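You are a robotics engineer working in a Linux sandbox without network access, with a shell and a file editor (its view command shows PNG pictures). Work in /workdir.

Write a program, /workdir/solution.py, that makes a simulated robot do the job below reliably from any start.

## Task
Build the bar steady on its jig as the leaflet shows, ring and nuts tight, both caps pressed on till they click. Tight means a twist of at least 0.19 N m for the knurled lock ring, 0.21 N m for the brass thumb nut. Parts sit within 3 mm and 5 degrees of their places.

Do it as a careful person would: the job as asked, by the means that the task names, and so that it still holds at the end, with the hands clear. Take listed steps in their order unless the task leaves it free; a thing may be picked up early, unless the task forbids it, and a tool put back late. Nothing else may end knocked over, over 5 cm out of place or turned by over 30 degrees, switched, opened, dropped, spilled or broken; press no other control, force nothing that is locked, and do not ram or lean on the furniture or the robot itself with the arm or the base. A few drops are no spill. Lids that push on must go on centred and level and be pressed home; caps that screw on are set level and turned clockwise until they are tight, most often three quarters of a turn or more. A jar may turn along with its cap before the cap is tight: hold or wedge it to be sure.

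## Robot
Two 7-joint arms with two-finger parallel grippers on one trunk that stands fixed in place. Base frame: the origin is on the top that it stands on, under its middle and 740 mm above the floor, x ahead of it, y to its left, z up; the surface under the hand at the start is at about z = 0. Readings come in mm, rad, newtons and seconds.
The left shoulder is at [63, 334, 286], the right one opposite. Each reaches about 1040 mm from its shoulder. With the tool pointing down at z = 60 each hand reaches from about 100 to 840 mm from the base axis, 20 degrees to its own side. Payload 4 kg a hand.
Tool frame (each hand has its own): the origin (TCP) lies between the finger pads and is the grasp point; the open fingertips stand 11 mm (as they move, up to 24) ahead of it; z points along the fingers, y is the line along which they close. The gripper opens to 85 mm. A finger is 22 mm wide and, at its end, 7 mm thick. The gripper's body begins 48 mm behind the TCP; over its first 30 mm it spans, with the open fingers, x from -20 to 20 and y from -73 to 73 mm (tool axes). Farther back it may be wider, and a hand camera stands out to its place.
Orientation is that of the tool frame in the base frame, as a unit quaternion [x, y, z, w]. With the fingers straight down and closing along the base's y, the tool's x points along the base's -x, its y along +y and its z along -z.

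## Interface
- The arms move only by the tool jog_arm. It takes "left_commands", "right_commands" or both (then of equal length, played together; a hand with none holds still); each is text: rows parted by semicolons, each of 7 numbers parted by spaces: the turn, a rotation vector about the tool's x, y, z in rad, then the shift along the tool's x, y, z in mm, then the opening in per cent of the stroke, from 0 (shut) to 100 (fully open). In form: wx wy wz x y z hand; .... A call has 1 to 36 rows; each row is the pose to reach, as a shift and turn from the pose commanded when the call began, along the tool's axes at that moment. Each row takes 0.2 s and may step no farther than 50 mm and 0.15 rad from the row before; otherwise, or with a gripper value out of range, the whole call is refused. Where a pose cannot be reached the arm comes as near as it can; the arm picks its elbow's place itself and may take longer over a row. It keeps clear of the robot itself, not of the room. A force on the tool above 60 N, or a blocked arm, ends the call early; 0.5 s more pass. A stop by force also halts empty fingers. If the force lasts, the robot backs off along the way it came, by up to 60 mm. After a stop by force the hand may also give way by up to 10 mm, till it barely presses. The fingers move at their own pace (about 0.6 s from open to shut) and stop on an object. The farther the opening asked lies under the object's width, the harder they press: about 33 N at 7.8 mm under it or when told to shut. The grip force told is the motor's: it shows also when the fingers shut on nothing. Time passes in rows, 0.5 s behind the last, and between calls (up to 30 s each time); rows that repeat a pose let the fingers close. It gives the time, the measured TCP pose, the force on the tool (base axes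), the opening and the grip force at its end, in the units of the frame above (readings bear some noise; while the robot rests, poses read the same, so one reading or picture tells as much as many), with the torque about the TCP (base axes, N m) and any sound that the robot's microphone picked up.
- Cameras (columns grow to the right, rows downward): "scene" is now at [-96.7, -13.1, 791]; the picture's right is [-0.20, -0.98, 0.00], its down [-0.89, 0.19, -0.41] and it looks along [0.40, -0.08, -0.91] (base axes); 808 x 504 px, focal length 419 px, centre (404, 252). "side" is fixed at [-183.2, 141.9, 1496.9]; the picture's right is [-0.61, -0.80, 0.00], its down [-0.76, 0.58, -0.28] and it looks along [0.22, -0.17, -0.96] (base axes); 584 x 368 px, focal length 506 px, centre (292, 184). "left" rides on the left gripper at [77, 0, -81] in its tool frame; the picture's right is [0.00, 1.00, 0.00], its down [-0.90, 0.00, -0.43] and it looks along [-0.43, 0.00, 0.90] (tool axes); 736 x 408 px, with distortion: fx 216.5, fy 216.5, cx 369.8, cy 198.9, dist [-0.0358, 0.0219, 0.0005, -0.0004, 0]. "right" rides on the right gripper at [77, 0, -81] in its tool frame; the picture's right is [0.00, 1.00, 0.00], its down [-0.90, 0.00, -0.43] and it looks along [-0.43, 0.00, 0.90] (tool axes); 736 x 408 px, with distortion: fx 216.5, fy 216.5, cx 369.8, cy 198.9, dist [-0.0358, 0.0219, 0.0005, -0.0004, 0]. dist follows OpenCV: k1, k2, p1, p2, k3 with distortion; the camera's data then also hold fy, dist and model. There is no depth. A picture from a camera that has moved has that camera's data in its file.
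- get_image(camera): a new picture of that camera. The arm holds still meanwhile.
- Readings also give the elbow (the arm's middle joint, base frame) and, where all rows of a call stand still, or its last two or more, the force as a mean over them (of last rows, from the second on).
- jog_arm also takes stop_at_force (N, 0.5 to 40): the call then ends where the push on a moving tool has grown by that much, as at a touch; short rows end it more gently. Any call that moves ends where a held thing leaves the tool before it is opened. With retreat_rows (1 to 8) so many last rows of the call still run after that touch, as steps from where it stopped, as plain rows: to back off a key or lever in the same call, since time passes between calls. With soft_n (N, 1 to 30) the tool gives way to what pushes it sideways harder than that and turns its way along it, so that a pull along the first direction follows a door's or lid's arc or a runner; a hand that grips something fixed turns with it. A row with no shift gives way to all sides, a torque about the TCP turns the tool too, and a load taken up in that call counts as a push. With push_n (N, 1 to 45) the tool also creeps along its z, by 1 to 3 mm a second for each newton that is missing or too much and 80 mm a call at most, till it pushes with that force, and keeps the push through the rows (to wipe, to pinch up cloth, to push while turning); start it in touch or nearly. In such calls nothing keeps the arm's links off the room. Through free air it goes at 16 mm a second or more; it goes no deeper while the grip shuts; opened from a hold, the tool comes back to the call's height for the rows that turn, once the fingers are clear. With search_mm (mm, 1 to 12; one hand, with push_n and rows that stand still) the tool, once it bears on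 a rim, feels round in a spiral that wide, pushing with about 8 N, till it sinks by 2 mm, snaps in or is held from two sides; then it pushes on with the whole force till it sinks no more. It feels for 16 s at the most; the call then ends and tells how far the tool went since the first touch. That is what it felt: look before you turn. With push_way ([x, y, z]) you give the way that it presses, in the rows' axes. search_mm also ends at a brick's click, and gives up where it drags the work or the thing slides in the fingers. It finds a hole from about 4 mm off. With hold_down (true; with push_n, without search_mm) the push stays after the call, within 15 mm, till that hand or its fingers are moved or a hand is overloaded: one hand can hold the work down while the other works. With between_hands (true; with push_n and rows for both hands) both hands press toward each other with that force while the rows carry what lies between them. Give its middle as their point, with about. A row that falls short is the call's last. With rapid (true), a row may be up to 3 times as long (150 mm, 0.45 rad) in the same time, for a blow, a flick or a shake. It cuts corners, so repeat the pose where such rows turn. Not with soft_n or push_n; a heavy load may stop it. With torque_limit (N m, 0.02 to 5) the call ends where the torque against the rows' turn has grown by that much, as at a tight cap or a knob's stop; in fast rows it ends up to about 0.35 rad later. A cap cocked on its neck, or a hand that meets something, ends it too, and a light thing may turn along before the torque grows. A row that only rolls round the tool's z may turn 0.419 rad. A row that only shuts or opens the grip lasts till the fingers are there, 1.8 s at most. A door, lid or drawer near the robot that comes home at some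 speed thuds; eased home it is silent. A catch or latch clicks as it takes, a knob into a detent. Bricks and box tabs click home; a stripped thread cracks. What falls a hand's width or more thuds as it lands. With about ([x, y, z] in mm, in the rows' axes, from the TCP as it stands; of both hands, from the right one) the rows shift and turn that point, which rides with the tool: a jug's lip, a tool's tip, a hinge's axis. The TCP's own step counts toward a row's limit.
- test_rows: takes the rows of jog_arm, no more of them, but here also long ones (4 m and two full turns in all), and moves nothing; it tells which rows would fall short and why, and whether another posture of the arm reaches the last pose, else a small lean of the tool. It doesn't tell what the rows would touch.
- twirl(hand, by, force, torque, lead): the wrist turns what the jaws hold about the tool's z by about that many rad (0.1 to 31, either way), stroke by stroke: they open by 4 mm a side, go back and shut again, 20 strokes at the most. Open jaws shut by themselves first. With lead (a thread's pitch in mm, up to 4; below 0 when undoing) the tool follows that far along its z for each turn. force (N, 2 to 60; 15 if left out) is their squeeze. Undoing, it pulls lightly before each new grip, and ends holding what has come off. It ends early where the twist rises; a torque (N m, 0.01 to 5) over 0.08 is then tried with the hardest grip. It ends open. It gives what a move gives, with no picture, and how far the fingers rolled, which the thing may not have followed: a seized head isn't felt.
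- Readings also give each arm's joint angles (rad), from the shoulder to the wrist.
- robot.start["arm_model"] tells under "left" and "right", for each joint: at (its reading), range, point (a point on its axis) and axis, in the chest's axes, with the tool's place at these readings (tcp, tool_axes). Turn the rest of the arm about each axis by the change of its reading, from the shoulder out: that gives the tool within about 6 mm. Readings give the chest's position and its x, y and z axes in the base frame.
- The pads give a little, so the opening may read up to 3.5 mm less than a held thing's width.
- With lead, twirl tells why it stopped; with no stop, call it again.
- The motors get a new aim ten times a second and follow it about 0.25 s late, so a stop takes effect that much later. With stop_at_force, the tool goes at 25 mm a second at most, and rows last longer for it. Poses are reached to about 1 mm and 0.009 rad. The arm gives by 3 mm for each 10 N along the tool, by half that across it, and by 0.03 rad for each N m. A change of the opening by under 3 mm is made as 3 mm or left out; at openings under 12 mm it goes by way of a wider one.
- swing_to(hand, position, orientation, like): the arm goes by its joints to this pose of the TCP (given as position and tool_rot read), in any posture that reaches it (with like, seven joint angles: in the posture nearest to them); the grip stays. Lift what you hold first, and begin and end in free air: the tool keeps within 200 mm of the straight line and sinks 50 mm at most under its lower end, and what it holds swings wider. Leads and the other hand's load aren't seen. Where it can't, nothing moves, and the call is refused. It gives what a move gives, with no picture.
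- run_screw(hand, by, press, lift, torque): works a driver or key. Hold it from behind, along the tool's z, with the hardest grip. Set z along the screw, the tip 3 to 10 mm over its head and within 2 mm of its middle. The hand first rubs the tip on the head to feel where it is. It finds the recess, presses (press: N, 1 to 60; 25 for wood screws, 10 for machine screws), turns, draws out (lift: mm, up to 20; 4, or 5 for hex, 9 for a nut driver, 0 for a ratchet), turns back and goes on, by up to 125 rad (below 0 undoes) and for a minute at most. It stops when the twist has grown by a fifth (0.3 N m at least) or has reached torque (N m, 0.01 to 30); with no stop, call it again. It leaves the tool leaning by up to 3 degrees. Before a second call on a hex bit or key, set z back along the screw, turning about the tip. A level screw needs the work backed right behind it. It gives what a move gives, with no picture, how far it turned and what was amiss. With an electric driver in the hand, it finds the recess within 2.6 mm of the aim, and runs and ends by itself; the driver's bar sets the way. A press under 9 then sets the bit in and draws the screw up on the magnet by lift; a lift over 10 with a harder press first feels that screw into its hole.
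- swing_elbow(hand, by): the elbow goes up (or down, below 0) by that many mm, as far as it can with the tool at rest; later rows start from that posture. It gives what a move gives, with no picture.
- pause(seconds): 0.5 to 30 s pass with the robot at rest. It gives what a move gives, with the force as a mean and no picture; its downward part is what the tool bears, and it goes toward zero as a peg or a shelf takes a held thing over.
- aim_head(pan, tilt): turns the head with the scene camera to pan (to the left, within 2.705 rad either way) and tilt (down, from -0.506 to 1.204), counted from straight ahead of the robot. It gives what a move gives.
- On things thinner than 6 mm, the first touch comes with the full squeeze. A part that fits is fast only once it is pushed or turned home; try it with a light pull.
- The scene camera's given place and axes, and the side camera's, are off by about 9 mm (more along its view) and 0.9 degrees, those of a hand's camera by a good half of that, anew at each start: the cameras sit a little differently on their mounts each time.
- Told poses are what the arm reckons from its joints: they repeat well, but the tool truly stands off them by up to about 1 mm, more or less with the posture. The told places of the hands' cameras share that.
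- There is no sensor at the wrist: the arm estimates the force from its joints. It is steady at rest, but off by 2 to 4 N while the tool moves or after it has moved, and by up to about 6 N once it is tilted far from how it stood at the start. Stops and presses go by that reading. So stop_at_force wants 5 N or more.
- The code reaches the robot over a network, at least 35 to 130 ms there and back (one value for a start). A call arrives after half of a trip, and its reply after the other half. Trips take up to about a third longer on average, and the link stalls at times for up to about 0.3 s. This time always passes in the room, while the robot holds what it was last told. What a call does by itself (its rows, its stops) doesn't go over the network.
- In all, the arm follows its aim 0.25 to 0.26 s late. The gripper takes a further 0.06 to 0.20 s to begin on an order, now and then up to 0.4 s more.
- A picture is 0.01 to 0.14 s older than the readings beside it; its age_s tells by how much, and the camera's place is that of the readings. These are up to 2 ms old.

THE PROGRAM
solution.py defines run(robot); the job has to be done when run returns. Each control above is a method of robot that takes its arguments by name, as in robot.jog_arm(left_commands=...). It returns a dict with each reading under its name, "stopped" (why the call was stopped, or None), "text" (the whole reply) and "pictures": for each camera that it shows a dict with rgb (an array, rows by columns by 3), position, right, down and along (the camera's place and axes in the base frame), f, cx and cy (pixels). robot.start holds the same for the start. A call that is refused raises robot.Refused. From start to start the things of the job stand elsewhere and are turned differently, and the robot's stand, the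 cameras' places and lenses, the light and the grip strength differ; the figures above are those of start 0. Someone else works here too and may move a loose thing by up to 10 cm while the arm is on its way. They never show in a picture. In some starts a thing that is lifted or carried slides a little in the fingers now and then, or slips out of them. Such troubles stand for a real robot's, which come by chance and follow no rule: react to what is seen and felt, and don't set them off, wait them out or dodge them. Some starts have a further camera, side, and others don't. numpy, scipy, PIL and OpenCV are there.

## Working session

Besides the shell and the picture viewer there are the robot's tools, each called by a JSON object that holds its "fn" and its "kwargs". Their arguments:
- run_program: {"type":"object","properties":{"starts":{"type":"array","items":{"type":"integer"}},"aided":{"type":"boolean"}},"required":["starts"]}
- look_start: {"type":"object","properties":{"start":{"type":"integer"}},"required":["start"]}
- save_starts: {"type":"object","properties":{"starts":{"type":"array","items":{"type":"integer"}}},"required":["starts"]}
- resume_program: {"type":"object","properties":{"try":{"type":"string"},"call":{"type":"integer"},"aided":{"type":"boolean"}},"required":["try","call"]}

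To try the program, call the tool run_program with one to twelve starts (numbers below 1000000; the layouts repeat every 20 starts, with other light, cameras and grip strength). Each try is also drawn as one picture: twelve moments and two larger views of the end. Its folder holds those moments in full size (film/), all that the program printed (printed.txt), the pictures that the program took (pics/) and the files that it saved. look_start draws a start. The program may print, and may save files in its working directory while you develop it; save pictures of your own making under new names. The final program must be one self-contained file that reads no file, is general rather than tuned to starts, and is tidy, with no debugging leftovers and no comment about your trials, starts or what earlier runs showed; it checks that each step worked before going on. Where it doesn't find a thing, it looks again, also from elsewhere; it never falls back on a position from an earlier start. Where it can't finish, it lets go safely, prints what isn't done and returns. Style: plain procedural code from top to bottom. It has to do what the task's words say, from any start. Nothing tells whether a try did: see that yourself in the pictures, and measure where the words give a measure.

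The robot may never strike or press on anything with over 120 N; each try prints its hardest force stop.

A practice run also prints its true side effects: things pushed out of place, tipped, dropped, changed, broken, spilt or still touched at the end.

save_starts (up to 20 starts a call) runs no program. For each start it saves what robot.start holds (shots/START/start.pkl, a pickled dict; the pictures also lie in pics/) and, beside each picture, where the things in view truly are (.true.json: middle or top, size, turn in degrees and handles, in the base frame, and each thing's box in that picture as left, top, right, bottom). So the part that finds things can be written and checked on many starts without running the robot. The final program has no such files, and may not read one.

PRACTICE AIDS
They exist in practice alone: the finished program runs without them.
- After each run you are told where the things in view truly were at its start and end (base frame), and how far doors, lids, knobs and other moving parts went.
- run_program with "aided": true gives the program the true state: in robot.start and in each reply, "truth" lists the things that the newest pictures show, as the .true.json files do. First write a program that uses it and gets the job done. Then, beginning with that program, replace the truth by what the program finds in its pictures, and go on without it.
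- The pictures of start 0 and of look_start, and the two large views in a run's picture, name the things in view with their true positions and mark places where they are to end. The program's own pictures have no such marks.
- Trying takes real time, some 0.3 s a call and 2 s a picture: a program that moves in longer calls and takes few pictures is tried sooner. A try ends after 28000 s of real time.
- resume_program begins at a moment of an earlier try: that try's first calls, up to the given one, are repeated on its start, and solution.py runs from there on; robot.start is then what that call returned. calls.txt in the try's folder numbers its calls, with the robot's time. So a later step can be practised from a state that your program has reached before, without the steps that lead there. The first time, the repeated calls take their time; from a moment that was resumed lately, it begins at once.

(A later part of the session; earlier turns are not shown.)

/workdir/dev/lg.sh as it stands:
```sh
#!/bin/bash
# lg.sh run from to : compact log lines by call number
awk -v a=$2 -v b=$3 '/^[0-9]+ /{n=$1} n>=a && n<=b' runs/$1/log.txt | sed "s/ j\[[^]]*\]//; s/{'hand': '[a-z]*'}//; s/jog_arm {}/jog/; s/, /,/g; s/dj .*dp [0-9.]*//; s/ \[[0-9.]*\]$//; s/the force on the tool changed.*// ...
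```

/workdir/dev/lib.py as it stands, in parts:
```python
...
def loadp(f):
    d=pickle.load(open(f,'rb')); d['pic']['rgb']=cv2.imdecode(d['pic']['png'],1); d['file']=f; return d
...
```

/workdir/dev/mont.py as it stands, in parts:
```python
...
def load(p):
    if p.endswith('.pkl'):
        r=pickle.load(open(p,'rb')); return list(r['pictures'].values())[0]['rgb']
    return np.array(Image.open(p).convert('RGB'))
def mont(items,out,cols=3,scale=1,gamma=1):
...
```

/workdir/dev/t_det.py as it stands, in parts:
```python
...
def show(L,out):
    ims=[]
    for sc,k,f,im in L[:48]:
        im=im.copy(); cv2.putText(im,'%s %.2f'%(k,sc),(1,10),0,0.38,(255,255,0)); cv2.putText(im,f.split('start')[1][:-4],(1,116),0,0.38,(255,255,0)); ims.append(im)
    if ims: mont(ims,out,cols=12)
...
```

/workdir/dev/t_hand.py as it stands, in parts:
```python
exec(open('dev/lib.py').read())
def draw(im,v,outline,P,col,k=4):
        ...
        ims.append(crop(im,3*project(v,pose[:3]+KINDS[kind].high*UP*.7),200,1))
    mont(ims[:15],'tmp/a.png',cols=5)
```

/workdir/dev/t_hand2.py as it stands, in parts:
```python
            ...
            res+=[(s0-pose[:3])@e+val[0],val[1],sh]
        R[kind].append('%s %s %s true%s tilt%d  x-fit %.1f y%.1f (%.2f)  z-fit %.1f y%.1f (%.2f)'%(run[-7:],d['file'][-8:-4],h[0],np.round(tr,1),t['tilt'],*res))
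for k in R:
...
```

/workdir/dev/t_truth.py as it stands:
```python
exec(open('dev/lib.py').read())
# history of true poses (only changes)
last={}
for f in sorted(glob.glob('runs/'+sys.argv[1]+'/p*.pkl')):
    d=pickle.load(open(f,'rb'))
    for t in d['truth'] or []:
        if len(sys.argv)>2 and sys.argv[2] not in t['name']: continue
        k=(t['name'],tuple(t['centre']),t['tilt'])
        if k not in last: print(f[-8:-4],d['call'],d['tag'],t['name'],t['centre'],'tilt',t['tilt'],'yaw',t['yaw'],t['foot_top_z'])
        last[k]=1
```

```bash
cd /workdir; dev/lg.sh 020_start12 70 152 150 | grep -v "^!! do_step\|test_rows\|>> do_step"; python3 dev/t_truth.py 020_start12 housing | cut -c1-150
```

```text
70 jog r t138.5 [360.7,268.0,121.8] F[0.6,1.6,-1.6] M[-0.24,0.28,-0.01] w79.0 g0
71 jog_arm {'stop_at_force': 7} r t142.0 [362.3,268.4,55.4] F[0.1,2.3,-0.5] M[-0.34,0.06,-0.02] w79.0 g0
72 jog_arm {'stop_at_force': 7} r t143.0 [361.4,268.1,46.9] F[0.1,1.9,-1.2] M[-0.25,0.02,-0.03] w79.0 g0
73 jog r t144.5 [361.6,268.2,47.3] F[-0.1,3.6,-0.9] M[-0.44,-0.02,-0.11] w57.7 g24
74 get_image {'camera': 'right'} p025 pick_up  housing
## grip housing shift=-4.97 share=0.28 tilt=0.0
75 jog r t145.9 [361.5,268.3,47.3] F[-0.8,2.5,-0.5] M[-0.29,-0.05,-0.11] w79.7 g0
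76 jog r t147.1 [361.8,268.2,137.2] F[-0.3,1.0,-0.7] M[-0.15,0.0,-0.01] w79.7 g0
77 get_image {'camera': 'right'} p026 pick_up  housing
!! pick_up: the fingers did not close on the middle of the housing
>> look_for housing 
78 swing_to  r t150.5 [396.4,-127.6,323.6] F[0.7,1.1,-0.8] M[-0.02,0.3,-0.05] w79.7 g0 
79 swing_to  r t153.6 [516.2,-505.0,361.4] F[-0.1,-0.2,-0.6] M[0.14,-0.01,0.08] w79.7 g0 
80 swing_to  r t158.0 [-4.8,-571.3,399.7] F[0.4,1.9,0.3] M[0.0,0.2,0.04] w79.7 g0 
81 aim_head {'pan': -1.0,'tilt': 1.15} r t159.8 [-4.6,-571.4,399.8] F[0.5,1.9,0.2] M[0.01,0.19,0.03] w79.7 g0
82 get_image {'camera': 'scene'} p027 look_for housing
83 aim_head {'pan': 1.0,'tilt': 1.15} r t163.0 [-4.6,-571.4,399.8] F[0.5,1.9,0.2] M[0.01,0.21,0.05] w79.7 g0
84 get_image {'camera': 'scene'} p028 look_for housing
85 aim_head {'pan': 0.0,'tilt': 1.15} r t165.4 [-4.6,-571.4,399.8] F[0.5,1.9,0.2] M[0.01,0.2,0.05] w79.7 g0
86 get_image {'camera': 'scene'} p029 look_for housing
>> pick_up  housing left h290 t0 c0.2 s
>> come_close  housing left h290 t0 c0.2 s
87 swing_to  l t172.6 [355.0,265.4,357.7] F[1.1,-1.7,-0.3] M[0.12,0.11,-0.11] w85.2 g0 
88 swing_to  l t175.7 [354.8,265.8,136.9] F[0.9,-2.0,-0.3] M[0.09,-0.03,-0.03] w85.2 g0 
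89 get_image {'camera': 'left'} p030 come_close  housing
90 jog l t177.0 [355.0,265.8,137.2] F[0.8,-1.9,-0.3] M[0.08,-0.04,-0.02] w80.3 g0
92 jog l t178.0 [357.0,267.2,121.9] F[1.4,-1.3,-0.2] M[-0.1,0.05,-0.14] w80.3 g0
93 jog_arm {'stop_at_force': 7} l t181.5 [357.2,266.8,55.4] F[0.3,-1.5,-0.6] M[0.06,0.03,-0.03] w80.3 g0
94 jog_arm {'stop_at_force': 7} l t182.6 [356.5,266.6,47.2] F[0.3,-1.5,-0.3] M[0.01,0.02,0.05] w80.3 g0
95 jog l t184.5 [356.5,266.3,47.2] F[-0.6,-1.8,1.7] M[-0.1,0.26,0.0] w57.7 g24
96 get_image {'camera': 'left'} p031 pick_up  housing
## grip housing shift=0.23 share=0.5 tilt=0.0
97 jog l t186.2 [356.3,266.8,137.2] F[0.4,-2.4,-1.3] M[0.22,0.01,-0.01] w0.0 g20 {'stopped': 'stopped in row 3 (left hand): the held thing left the to
!! pick_up: the housing slipped out of the fingers
98 jog l t187.4 [356.2,266.8,137.1] F[0.2,-2.4,-1.3] M[0.22,-0.02,-0.01] w13.9 g0
>> look_for housing 
99 swing_to  l t190.6 [356.9,266.6,357.9] F[0.4,0.0,-0.8] M[-0.17,0.0,-0.1] w13.9 g0 
100 swing_to  l t196.5 [-4.7,570.9,399.5] F[0.6,-1.9,-1.4] M[0.14,0.07,-0.07] w13.9 g0 
101 aim_head {'pan': -1.0,'tilt': 1.15} r t198.3 [-4.6,-571.4,399.8] F[0.9,1.8,-0.1] M[0.0,0.27,0.06] w79.7 g0
102 get_image {'camera': 'scene'} p032 look_for housing
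103 aim_head {'pan': 1.0,'tilt': 1.15} r t201.4 [-4.6,-571.4,399.8] F[0.9,1.8,-0.1] M[0.02,0.28,0.05] w79.7 g0
104 get_image {'camera': 'scene'} p033 look_for housing
105 aim_head {'pan': 0.0,'tilt': 1.15} r t203.8 [-4.6,-571.4,399.8] F[0.9,1.8,-0.1] M[0.02,0.28,0.05] w79.7 g0
106 get_image {'camera': 'scene'} p034 look_for housing
>> pick_up  housing right h96 t0 c0.1 s
>> come_close  housing right h96 t0 c0.1 s
107 swing_to  r t209.5 [515.7,-502.3,330.8] F[0.0,0.8,-0.4] M[0.01,0.16,0.1] w79.7 g0 
108 swing_to  r t214.7 [112.1,-51.2,256.4] F[-0.7,0.5,-0.7] M[0.06,0.08,0.08] w79.7 g0 
109 swing_to  r t218.7 [361.4,260.2,136.5] F[-0.2,1.7,0.0] M[-0.15,0.02,0.02] w79.7 g0 
110 get_image {'camera': 'right'} p035 come_close  housing
!! come_close: the housing is not where it was seen
!! pick_up: the housing is not where it was seen
>> look_for housing 
111 swing_to  r t222.6 [147.9,-39.4,390.5] F[-1.3,1.4,0.5] M[-0.03,-0.02,-0.03] w79.7 g0 
112 swing_to  r t227.4 [510.1,-503.9,358.0] F[1.0,2.9,0.9] M[-0.24,0.27,-0.13] w79.7 g0 
113 swing_to  r t231.8 [-5.0,-571.5,399.9] F[0.2,1.8,0.7] M[-0.01,0.05,0.05] w79.7 g0 
114 aim_head {'pan': -1.0,'tilt': 1.15} r t233.6 [-4.9,-571.5,399.9] F[0.3,1.7,0.7] M[-0.01,0.07,0.05] w79.7 g0
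115 get_image {'camera': 'scene'} p036 look_for housing
116 aim_head {'pan': 1.0,'tilt': 1.15} r t236.7 [-4.9,-571.6,399.9] F[0.3,1.7,0.7] M[-0.01,0.07,0.05] w79.7 g0
117 get_image {'camera': 'scene'} p037 look_for housing
118 aim_head {'pan': 0.0,'tilt': 1.15} r t239.0 [-4.9,-571.5,399.9] F[0.3,1.7,0.7] M[0.0,0.06,0.06] w79.7 g0
119 get_image {'camera': 'scene'} p038 look_for housing
>> pick_up  housing left h306 t0 c0.1 s
>> come_close  housing left h306 t0 c0.1 s
120 swing_to  l t246.2 [361.1,260.0,357.1] F[0.1,-0.4,-0.8] M[-0.08,0.18,-0.11] w13.9 g0 
121 swing_to  l t249.2 [360.5,260.7,136.9] F[1.2,-1.5,0.3] M[0.02,0.12,0.02] w13.9 g0 
122 get_image {'camera': 'left'} p039 come_close  housing
123 jog l t250.9 [361.0,260.7,137.3] F[1.2,-1.7,-0.3] M[-0.03,0.08,-0.03] w80.9 g0
125 jog l t251.8 [363.3,262.1,121.7] F[1.1,-0.1,0.8] M[-0.27,0.14,0.06] w80.9 g0
126 jog_arm {'stop_at_force': 7} l t255.3 [362.9,261.1,55.3] F[-0.3,-1.0,0.0] M[-0.09,0.06,0.0] w80.9 g0
127 jog_arm {'stop_at_force': 7} l t256.3 [363.0,262.2,47.6] F[0.8,-0.8,0.2] M[-0.12,0.11,0.11] w80.9 g0
128 jog l t258.0 [363.2,261.7,47.7] F[0.8,-1.5,-0.7] M[-0.09,0.21,0.06] w58.0 g24
129 get_image {'camera': 'left'} p040 pick_up  housing
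## grip housing shift=0.71 share=0.51 tilt=0.0
130 jog l t259.4 [363.1,261.4,138.2] F[0.7,-0.9,-4.1] M[0.0,0.07,-0.06] w58.0 g24
>> put_on housing  left h315 t0 c1.7 s
131 swing_to  l t263.2 [311.0,-104.1,209.1] F[0.9,-1.6,-2.4] M[0.1,0.26,-0.03] w58.0 g24 
132 swing_to  l t264.5 [311.2,-103.7,148.6] F[-0.1,0.2,-2.3] M[-0.2,0.03,-0.08] w58.0 g24 
133 jog l t265.3 [309.8,-104.6,146.9] F[0.3,0.3,-2.7] M[-0.14,0.05,-0.04] w58.0 g23
>> measure left 
134 get_image {'camera': 'left'} p041 measure left
## measure housing slide=-2.09 share=0.36 jig=[-0.02 -0.2   0.23  0.04]
135 jog l t266.3 [310.5,-103.6,137.3] F[0.2,-0.9,-3.3] M[0.08,0.08,-0.11] w58.0 g24
136 jog_arm {'stop_at_force': 7} l t270.2 [310.3,-104.1,70.8] F[0.0,-0.8,-3.3] M[0.09,0.13,-0.11] w58.0 g24 {'stopped': "stopped in row 16 (left hand)
137 jog_arm {'stop_at_force': 7} l t271.3 [310.3,-104.1,70.6] F[0.1,-0.9,-3.4] M[0.01,0.1,-0.15] w58.0 g24 {'stopped': "stopped in row 2 (left hand): 
## touch housing miss=[-0.06 -0.09  8.47] sounds=
138 jog_arm {'push_n': 11} l t272.5 [310.1,-104.4,70.5] F[-2.2,2.7,9.6] M[0.16,0.1,-0.21] w58.0 g24
## touch housing miss=[-0.26 -0.39  8.37] sounds=
139 jog_arm {'push_n': 11,'search_mm': 4} l t285.5 [308.9,-108.1,65.3] F[2.6,-1.6,-1.1] M[-0.06,0.35,-0.11] w58.0 g24 {'stopped': 'stopped in row 3 (l
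## touch housing miss=[-1.47 -4.1   3.17] sounds=
140 jog l t287.7 [309.5,-107.7,139.9] F[1.0,-1.6,-3.4] M[0.14,-0.03,-0.18] w58.0 g24
141 jog l t288.5 [309.5,-104.6,148.4] F[0.2,-0.8,-2.7] M[-0.09,-0.04,-0.11] w58.0 g24
>> measure left 
142 get_image {'camera': 'left'} p042 measure left
## measure housing slide=1.62 share=0.31 jig=[-0.07 -0.64  0.12  0.06]
143 jog l t289.5 [310.4,-104.4,136.8] F[0.1,-1.3,-3.0] M[0.01,-0.05,-0.05] w58.0 g24
144 jog_arm {'stop_at_force': 7} l t293.2 [310.1,-103.8,69.4] F[0.9,-1.2,-2.8] M[0.01,0.17,-0.08] w58.0 g23 {'stopped': "stopped in row 16 (left hand)
145 jog_arm {'stop_at_force': 7} l t294.3 [310.2,-103.4,69.3] F[0.5,-1.1,-2.9] M[0.05,0.18,-0.15] w57.7 g23 {'stopped': "stopped in row 2 (left hand):
## touch housing miss=[-0.11  1.05  7.28] sounds=
146 jog_arm {'push_n': 11} l t295.6 [309.9,-103.9,69.0] F[-3.2,3.2,10.4] M[0.1,0.2,-0.22] w58.0 g23
## touch housing miss=[-0.41  0.55  6.98] sounds=
147 jog_arm {'push_n': 11,'search_mm': 4} l t309.7 [311.4,-109.0,63.0] F[0.7,-0.8,-3.3] M[0.0,0.17,-0.16] w58.0 g24 {'stopped': 'stopped in row 3 (lef
## touch housing miss=[ 1.09 -4.55  0.98] sounds=
148 jog l t310.7 [311.5,-109.3,63.2] F[1.0,-1.7,-1.3] M[0.07,0.17,-0.12] w68.8 g0
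149 jog l t311.8 [311.1,-109.0,133.3] F[1.0,-0.1,-1.0] M[-0.12,0.15,-0.03] w68.8 g0
>> check housing left 
150 get_image {'camera': 'left'} p043 check housing left
## check housing miss=[-0.87  0.98 -0.84 -0.  ] share=0.39
>> pick_up  bearing right h79 t0 c0.0 s
>> come_close  bearing right h79 t0 c0.0 s
151 swing_to  l t315.9 [470.3,373.3,332.3] F[1.4,-1.4,-0.9] M[0.15,0.01,-0.15] w68.8 g0 
152 swing_to  l t321.0 [-4.7,571.3,400.2] F[0.6,-0.5,-1.2] M[-0.07,0.01,0.03] w68.8 g0 
p000 0 start blue steady housing [367.0, 270.0, 25.0] tilt 0 yaw -100.0 [0.0, 50.0]
p022 62 pick_up  housing blue steady housing [371.0, 267.0, 25.0] tilt 0 yaw -100.0 [0.0, 50.0]
p025 74 pick_up  housing blue steady housing [371.0, 265.0, 25.0] tilt 0 yaw -100.0 [0.0, 50.0]
p031 96 pick_up  housing blue steady housing [370.0, 264.0, 25.0] tilt 0 yaw -100.0 [0.0, 50.0]
p032 102 look_for housing blue steady housing [377.0, 260.0, 25.0] tilt 0 yaw -99.0 [0.0, 50.0]
p040 129 pick_up  housing blue steady housing [377.0, 259.0, 25.0] tilt 0 yaw -99.0 [0.0, 50.0]
p041 134 measure left blue steady housing [324.0, -105.0, 122.0] tilt 1 yaw -86.0 [96.0, 149.0]
p042 142 measure left blue steady housing [323.0, -104.0, 124.0] tilt 7 yaw -86.0 [86.0, 161.0]
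p043 150 check housing left blue steady housing [324.0, -108.0, 41.0] tilt 5 yaw -88.0 [7.0, 75.0]
p070 305 measure right blue steady housing [325.0, -108.0, 41.0] tilt 5 yaw -89.0 [7.0, 75.0]
p071 313 measure right blue steady housing [326.0, -105.0, 37.0] tilt 0 yaw -90.0 [12.0, 63.0]
```

```bash
cd /workdir; cat dev/t_hand.py; cat > dev/show.py <<'EOF'
# show.py run pNNN pNNN ... : montage of the pictures (full) ; option -c crop around image centre-ish
exec(open('dev/lib.py').read())
run=sys.argv[1]; ims=[]
k=float(os.environ.get('K',1)); box=os.environ.get('BOX')
for n in sys.argv[2:]:
    d=loadp('runs/%s/p%03d.pkl'%(run,int(n))); im=d['pic']['rgb']
    if box: x0,y0,x1,y1=map(int,box.split(',')); im=im[y0:y1,x0:x1]
    im=cv2.resize(im,None,fx=k,fy=k,interpolation=cv2.INTER_CUBIC); cv2.putText(im,'%s %s %s'%(n,d['cam'],d['tag']),(2,12),0,0.45,(255,255,0)); ims.append(im)
mont(ims,'tmp/a.png',cols=int(os.environ.get('C',2)))
EOF
python3 - <<'EOF'
exec(open('dev/lib.py').read())
for s in (4,5,6,7,8,9,10,11,12,13,14,18):
    d=pickle.load(open(sorted(glob.glob(f'runs/020_start{s}/p*.pkl'))[-1],'rb'))
    print(s,d['jig'],*[(h,np.degrees(f[:3]).round(1),f[3:6].round(1),round(f[6],3)) for h,f in d['fix'].items() if h!='scene'])
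EOF
python3 dev/show.py 020_start12 21 24 35 39
```

```text
exec(open('dev/lib.py').read())
def draw(im,v,outline,P,col,k=4):
    for q in project(v,from_frame(P,find_edges(v,outline,about_z(P[3]),P[:3],2)[0])): cv2.circle(im,tuple(np.round((q+.5)*k-.5).astype(int)),1,col,-1)
def restore(d):
    v=mkview(d,d['fix'][d['cam']]); vars(job).update(d['state']); job.fix=d['fix']; return v
if __name__=='__main__':
    ims=[]
    for d in allp(sys.argv[1]+'/p*.pkl','measure'):
        v=restore(d); h=d['cam']; kind=d['tag'].split(' ',2)[2]; pose=held_pose(h)
        im=cv2.resize(d['pic']['rgb'],None,fx=3,fy=3,interpolation=cv2.INTER_CUBIC)
        im=np.where(cv2.resize(v.free.astype(np.uint8),None,fx=3,fy=3,interpolation=cv2.INTER_NEAREST)[...,None]>0,im,im//2+[40,0,40]).astype(np.uint8)
        draw(im,v,KINDS[kind].outline,pose,(255,255,0),3)
        ims.append(crop(im,3*project(v,pose[:3]+KINDS[kind].high*UP*.7),200,1))
    mont(ims[:15],'tmp/a.png',cols=5)
4 [ 261.74 -154.97    0.45   -0.08] ('left', array([-0.6, -0.2, -0.3]), array([4.9, 3.1, 5.3]), np.float64(0.003)) ('right', array([-0.2, -0.5,  0.1]), array([ 1. ,  2.6, -4.1]), np.float64(0.001))
5 [ 312.15 -204.97   -0.02   -0.06] ('left', array([-0.5, -0.1, -0.4]), array([ 2.3, -3.3, -1.9]), np.float64(0.003)) ('right', array([-0.2, -0.2, -0.1]), array([2.1, 1.8, 7.2]), np.float64(0.006))
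6 [ 311.81 -104.65    0.26   -0.03] ('left', array([-0.2, -0.3, -0.1]), array([-3.1, -5.3, -4.6]), np.float64(0.007)) ('right', array([0.1, 0.1, 0.2]), array([-2. ,  1. , -8.2]), np.float64(0.004))
7 [ 311.97 -105.38   -0.08   -0.25] ('left', array([ 0.2, -0. ,  0.4]), array([-0.7,  1.3, -8. ]), np.float64(0.003)) ('right', array([ 0.4,  0.2, -0.5]), array([2.4, 1.9, 8.9]), np.float64(0.003))
8 [ 312.09 -205.05    0.11    0.08] ('left', array([-0. ,  0.4, -0.2]), array([-2.6, -4.7,  2.6]), np.float64(0.002)) ('right', array([ 0.2, -0. ,  1.2]), array([ 3.8, -0.2, -0.8]), np.float64(0.001))
9 [ 311.2  -205.75   -0.      0.11] ('left', array([-0.3, -0.1, -0.2]), array([ 6., -1., 10.]), np.float64(0.002)) ('right', array([-0.3, -0. , -0.2]), array([-1.4,  2.1,  8.8]), np.float64(0.002))
10 [ 312.   -104.71    0.17   -0.28] ('left', array([-0.3, -1.2,  0.3]), array([ 3.4,  2.4, -1.6]), np.float64(0.002)) ('right', array([-0.3,  0.1, -0.1]), array([  0.8,  -4.9, -12.1]), np.float64(0.004))
11 [ 311.89 -205.35    0.16   -0.09] ('left', array([-0.1,  0.2,  0.1]), array([ -3.6,   0.2, -12.6]), np.float64(0.001)) ('right', array([0.3, 0.1, 0. ]), array([ 1.6, -1.1, -2.9]), np.float64(0.005))
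12 [ 310.83 -104.26    0.11    0.29] ('left', array([ 0.3,  0.8, -0.5]), array([-0.6,  4.8,  2.7]), np.float64(0.001)) ('right', array([0., 0., 0.]), array([0., 0., 0.]), np.float64(0.0))
13 [287.68 129.33   0.14 -45.03] ('left', array([-0.1,  0.3, -0.2]), array([ 2.5, -3.6, -5.7]), np.float64(0.003)) ('right', array([ 0.2, -0.1,  0.2]), array([ 3.6,  0.9, 10.3]), np.float64(0.003))
14 [ 312.01 -104.5     0.31   -0.01] ('left', array([-0.5,  0.2,  0.3]), array([-3.1, -3.9, -4.7]), np.float64(0.005)) ('right', array([-0.2, -0.1,  0.3]), array([-5.1, -4.4, -2.2]), np.float64(0.004))
18 [212.04 194.85  -0.03   0.08] ('left', array([ 0. ,  0.2, -0.1]), array([-1.8,  0.5,  1. ]), np.float64(0.004)) ('right', array([ 0.2, -0.1,  0.1]), array([ 2.1, -2.8,  3.8]), np.float64(0.002))
```

View /workdir/tmp/a.png

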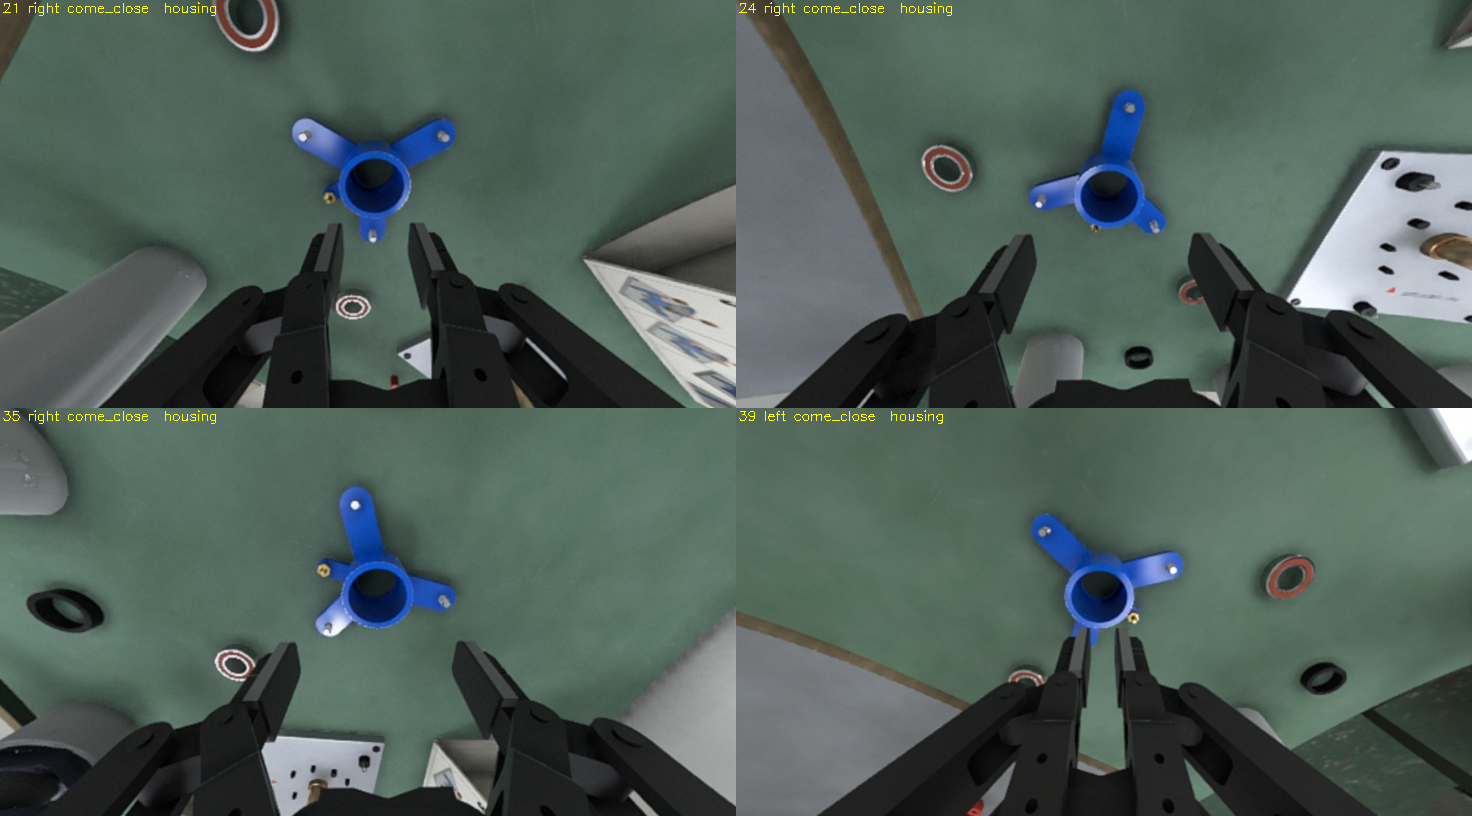

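```bash
cd /workdir; dev/lg.sh 020_start12 0 45 130 | head -50; python3 dev/show.py 020_start6 87 92 97 102
```

```text
1 get_image {'camera': 'scene'} p004 
>> calibrate  
2 swing_to  r t2.4 [424.3,-622.0,368.0] F[0.0,1.1,-0.9] M[-0.11,0.0,-0.07] w85.2 g0 
3 swing_to  r t10.3 [-4.8,-572.0,400.2] F[-0.8,1.3,-0.5] M[0.04,-0.09,-0.04] w85.2 g0 
4 swing_to  l t23.4 [307.3,-54.2,205.8] F[1.9,-1.9,-0.9] M[0.0,0.28,-0.22] w85.2 g0 
5 get_image {'camera': 'left'} p005 calibrate 
6 swing_to  l t27.3 [225.3,-54.5,188.7] F[-0.1,-3.0,-0.7] M[0.35,-0.08,0.11] w85.2 g0 
7 get_image {'camera': 'left'} p006 calibrate 
8 swing_to  l t30.4 [328.8,-102.5,130.6] F[0.8,-1.8,-0.4] M[0.05,0.2,-0.12] w85.2 g0 
9 get_image {'camera': 'left'} p007 calibrate 
10 swing_to  l t34.8 [307.8,-150.9,205.5] F[1.0,1.1,-0.8] M[-0.27,0.2,-0.03] w85.2 g0 
11 get_image {'camera': 'left'} p008 calibrate 
12 swing_to  l t41.7 [403.1,-102.2,188.7] F[0.5,-2.0,-1.0] M[0.06,0.12,-0.21] w85.2 g0 
13 get_image {'camera': 'left'} p009 calibrate 
14 swing_to  l t46.3 [435.2,508.8,366.4] F[0.3,-0.8,-0.2] M[-0.06,0.08,-0.01] w85.2 g0 
15 swing_to  l t50.6 [-5.0,571.9,400.2] F[0.8,-0.7,-1.2] M[0.12,0.08,-0.08] w85.2 g0 
16 get_image {'camera': 'scene'} p010 calibrate 
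>> do_step sleeve 
>> look_for sleeve 
17 aim_head {'pan': -1.0,'tilt': 1.15} r t52.5 [-4.7,-572.1,400.2] F[-1.0,1.4,-0.5] M[0.02,-0.12,-0.05] w85.2 g0
18 get_image {'camera': 'scene'} p011 look_for sleeve
19 aim_head {'pan': 1.0,'tilt': 1.15} r t55.7 [-4.7,-572.1,400.1] F[-1.0,1.4,-0.5] M[0.02,-0.11,-0.05] w85.2 g0
20 get_image {'camera': 'scene'} p012 look_for sleeve
21 aim_head {'pan': 0.0,'tilt': 1.15} r t58.0 [-4.7,-572.1,400.1] F[-1.0,1.4,-0.5] M[0.02,-0.11,-0.04] w85.2 g0
22 get_image {'camera': 'scene'} p013 look_for sleeve
>> pick_up  sleeve right h72 t0 c0.0 s
>> come_close  sleeve right h72 t0 c0.0 s
23 swing_to  r t64.0 [520.3,-454.1,337.2] F[-0.7,2.4,-0.4] M[-0.32,0.04,-0.03] w85.2 g0 
24 swing_to  r t66.9 [560.2,-49.2,289.3] F[0.6,1.1,0.5] M[-0.11,0.01,0.04] w85.2 g0 
25 swing_to  r t69.6 [243.9,294.6,158.7] F[0.0,2.0,-0.4] M[-0.23,0.09,0.08] w85.2 g0 
26 get_image {'camera': 'right'} p014 come_close  sleeve
27 jog r t71.2 [244.2,294.6,159.0] F[-0.2,1.3,-0.8] M[-0.11,0.04,0.02] w47.1 g0
28 test_rows {} every row is in reach
29 jog r t72.2 [251.4,300.5,144.8] F[0.3,1.9,0.6] M[-0.27,0.06,-0.01] w47.1 g0
30 jog_arm {'stop_at_force': 7} r t75.6 [251.3,299.9,75.7] F[0.4,0.8,-0.6] M[-0.03,0.11,-0.04] w47.1 g0
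31 jog_arm {'stop_at_force': 7} r t76.6 [250.9,300.9,69.1] F[-0.5,1.0,0.5] M[0.0,0.18,-0.05] w47.1 g0
32 jog r t77.8 [250.7,300.8,69.0] F[-1.4,1.4,1.7] M[-0.02,0.11,-0.04] w24.5 g24
33 get_image {'camera': 'right'} p015 pick_up  sleeve
## grip sleeve shift=-3.92 share=0.42 tilt=0.0
34 jog r t79.3 [250.9,299.9,159.2] F[1.1,0.7,-2.1] M[0.1,0.22,-0.23] w24.5 g24
>> put_on sleeve  right h45 t0 c0.0 s
35 swing_to  r t83.5 [311.2,-104.4,171.2] F[0.5,1.6,-1.0] M[-0.14,0.23,0.06] w24.5 g24 
36 jog r t84.7 [313.6,-101.4,119.7] F[-1.4,1.6,-1.4] M[-0.13,-0.12,0.18] w24.5 g24
>> measure right 
37 get_image {'camera': 'right'} p016 measure right
## measure sleeve slide=-0.16 share=0.52 jig=[0. 0. 0. 0.]
38 jog r t85.7 [313.8,-101.1,107.7] F[0.1,2.5,0.1] M[-0.19,-0.06,0.03] w24.5 g24
39 jog_arm {'stop_at_force': 7} r t88.0 [314.7,-101.1,80.7] F[1.1,1.9,0.5] M[-0.11,-0.22,0.0] w24.5 g24 {'stopped': "stopped in ro
40 jog_arm {'stop_at_force': 7} r t89.2 [314.8,-101.2,80.7] F[-0.5,2.2,1.1] M[-0.07,-0.11,0.0] w24.5 g24 {'stopped': "stopped in r
## touch sleeve miss=[ 1.07  0.13 -0.41] sounds=
```

View /workdir/tmp/a.png

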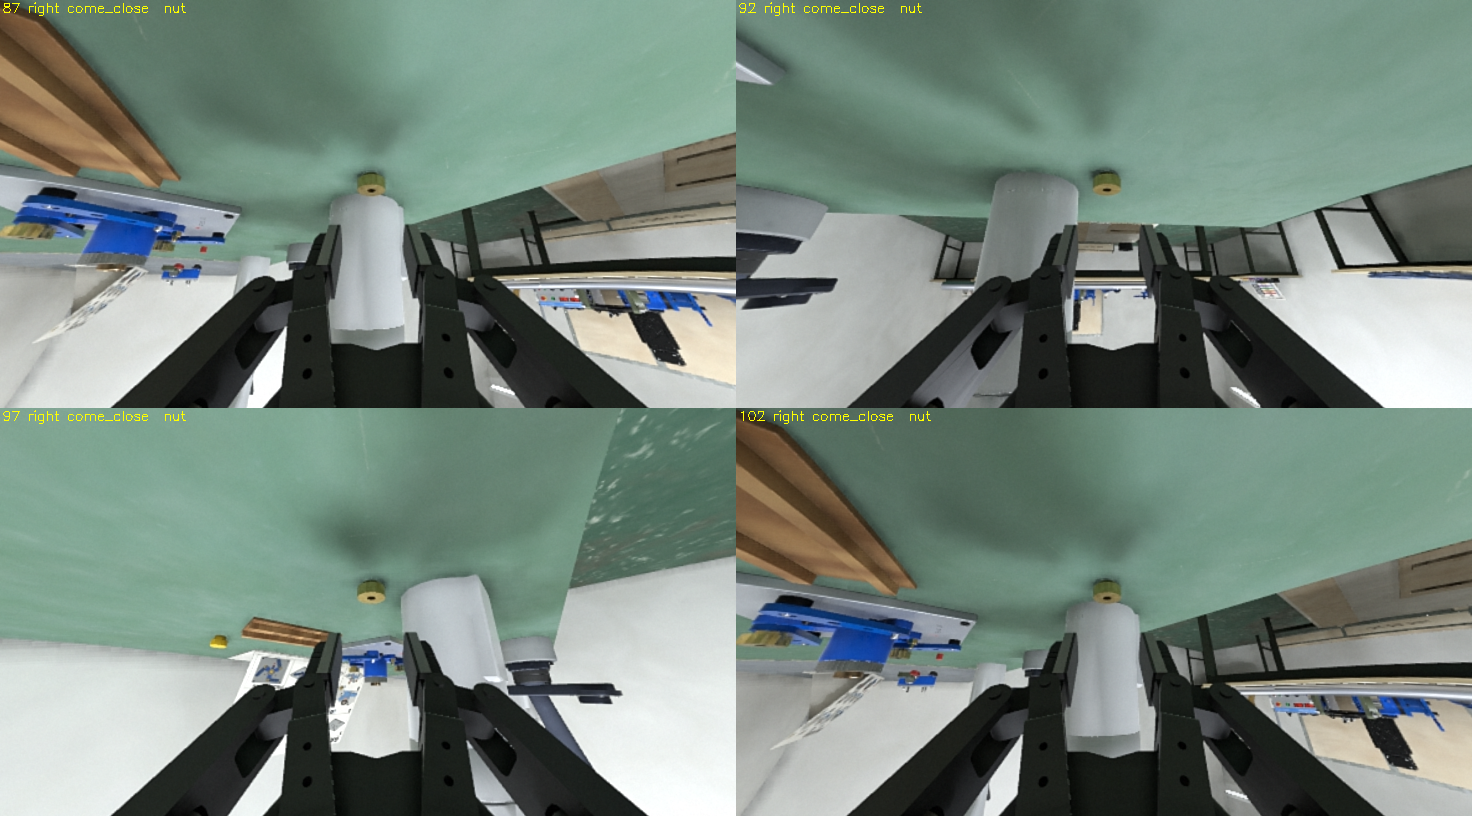

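```bash
cd /workdir; K=2 BOX=220,60,520,360 C=3 python3 dev/show.py 020_start11 40 41 42; cp tmp/a.png tmp/b.png; grep -n "^>>\|^!!" runs/020_start18/log.txt | grep -v "measure\|come_close\|!! do_step" | cut -c1-100 | head -70
```

```text
2:>> calibrate  
34:>> do_step sleeve 
35:>> look_for sleeve 
44:>> pick_up  sleeve left h106 t0 c0.8 s
57:>> set_down  
66:>> pick_up  sleeve right h406 t0 c0.0 s
84:>> put_on sleeve  right h60 t0 c0.0 s
96:>> check sleeve right 
99:>> do_step housing 
100:>> pick_up  housing left h424 t-15 c2.5 s
116:>> set_down  
117:!! set_down: there is no free spot for the housing
119:>> set_down  
126:>> do_step housing 
127:>> pick_up  housing left h420 t0 c0.7 s
140:>> set_down  
141:!! set_down: there is no free spot for the housing
143:>> set_down  
151:>> do_step housing 
152:>> pick_up  housing left h600 t0 c0.0 s
165:>> set_down  
166:!! set_down: there is no free spot for the housing
168:>> set_down  
177:>> do_step housing 
178:>> pick_up  housing left h690 t0 c0.0 s
191:>> set_down  
192:!! set_down: there is no free spot for the housing
194:>> set_down  
201:>> do_step housing 
202:>> pick_up  housing left h690 t0 c0.0 s
215:>> set_down  
216:!! set_down: there is no free spot for the housing
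218:>> set_down  
230:>> do_step housing 
231:>> pick_up  housing left h585 t15 c2.9 s
244:>> set_down  
253:>> pick_up  housing right h390 t0 c0.1 s
270:>> put_on housing  right h60 t0 c1.7 s
285:>> check housing right 
288:>> do_step bearing 
289:>> pick_up  bearing right h83 t0 c0.9 s
302:>> put_on bearing  right h75 t0 c2.9 s
318:>> check bearing right 
321:>> do_step spacer 
322:>> pick_up  spacer left h67 t0 c0.0 s
339:>> set_down  
348:>> pick_up  spacer right h510 t0 c0.4 s
368:!! pick_up: the fingers did not close on the middle of the spacer
370:>> do_step spacer 
371:>> pick_up  spacer right h-177 t0 c0.6 s
384:>> put_on spacer  right h210 t0 c2.9 s
400:>> check spacer right 
403:>> do_step bearing 
404:>> pick_up  bearing right h183 t0 c1.7 s
417:>> put_on bearing  right h180 t0 c2.9 s
434:>> check bearing right 
437:>> do_step lock ring 
438:>> pick_up  lock ring right h92 t-15 c4.4 s
452:>> set_down  
459:>> pick_up  lock ring right h359 t0 c3.3 s
472:>> put_on lock ring  right h90 t0 c2.1 s165
483:>> screw_on lock ring  right h90 t0 c2.1 s165
547:>> check lock ring right 
550:>> do_step link 
551:>> pick_up  link right h326 t0 c1.8 s
564:>> put_on link  right h90 t0 c2.4 s
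576:>> check link right 
579:>> do_step link 
581:>> do_step link 
583:>> do_step link 
```

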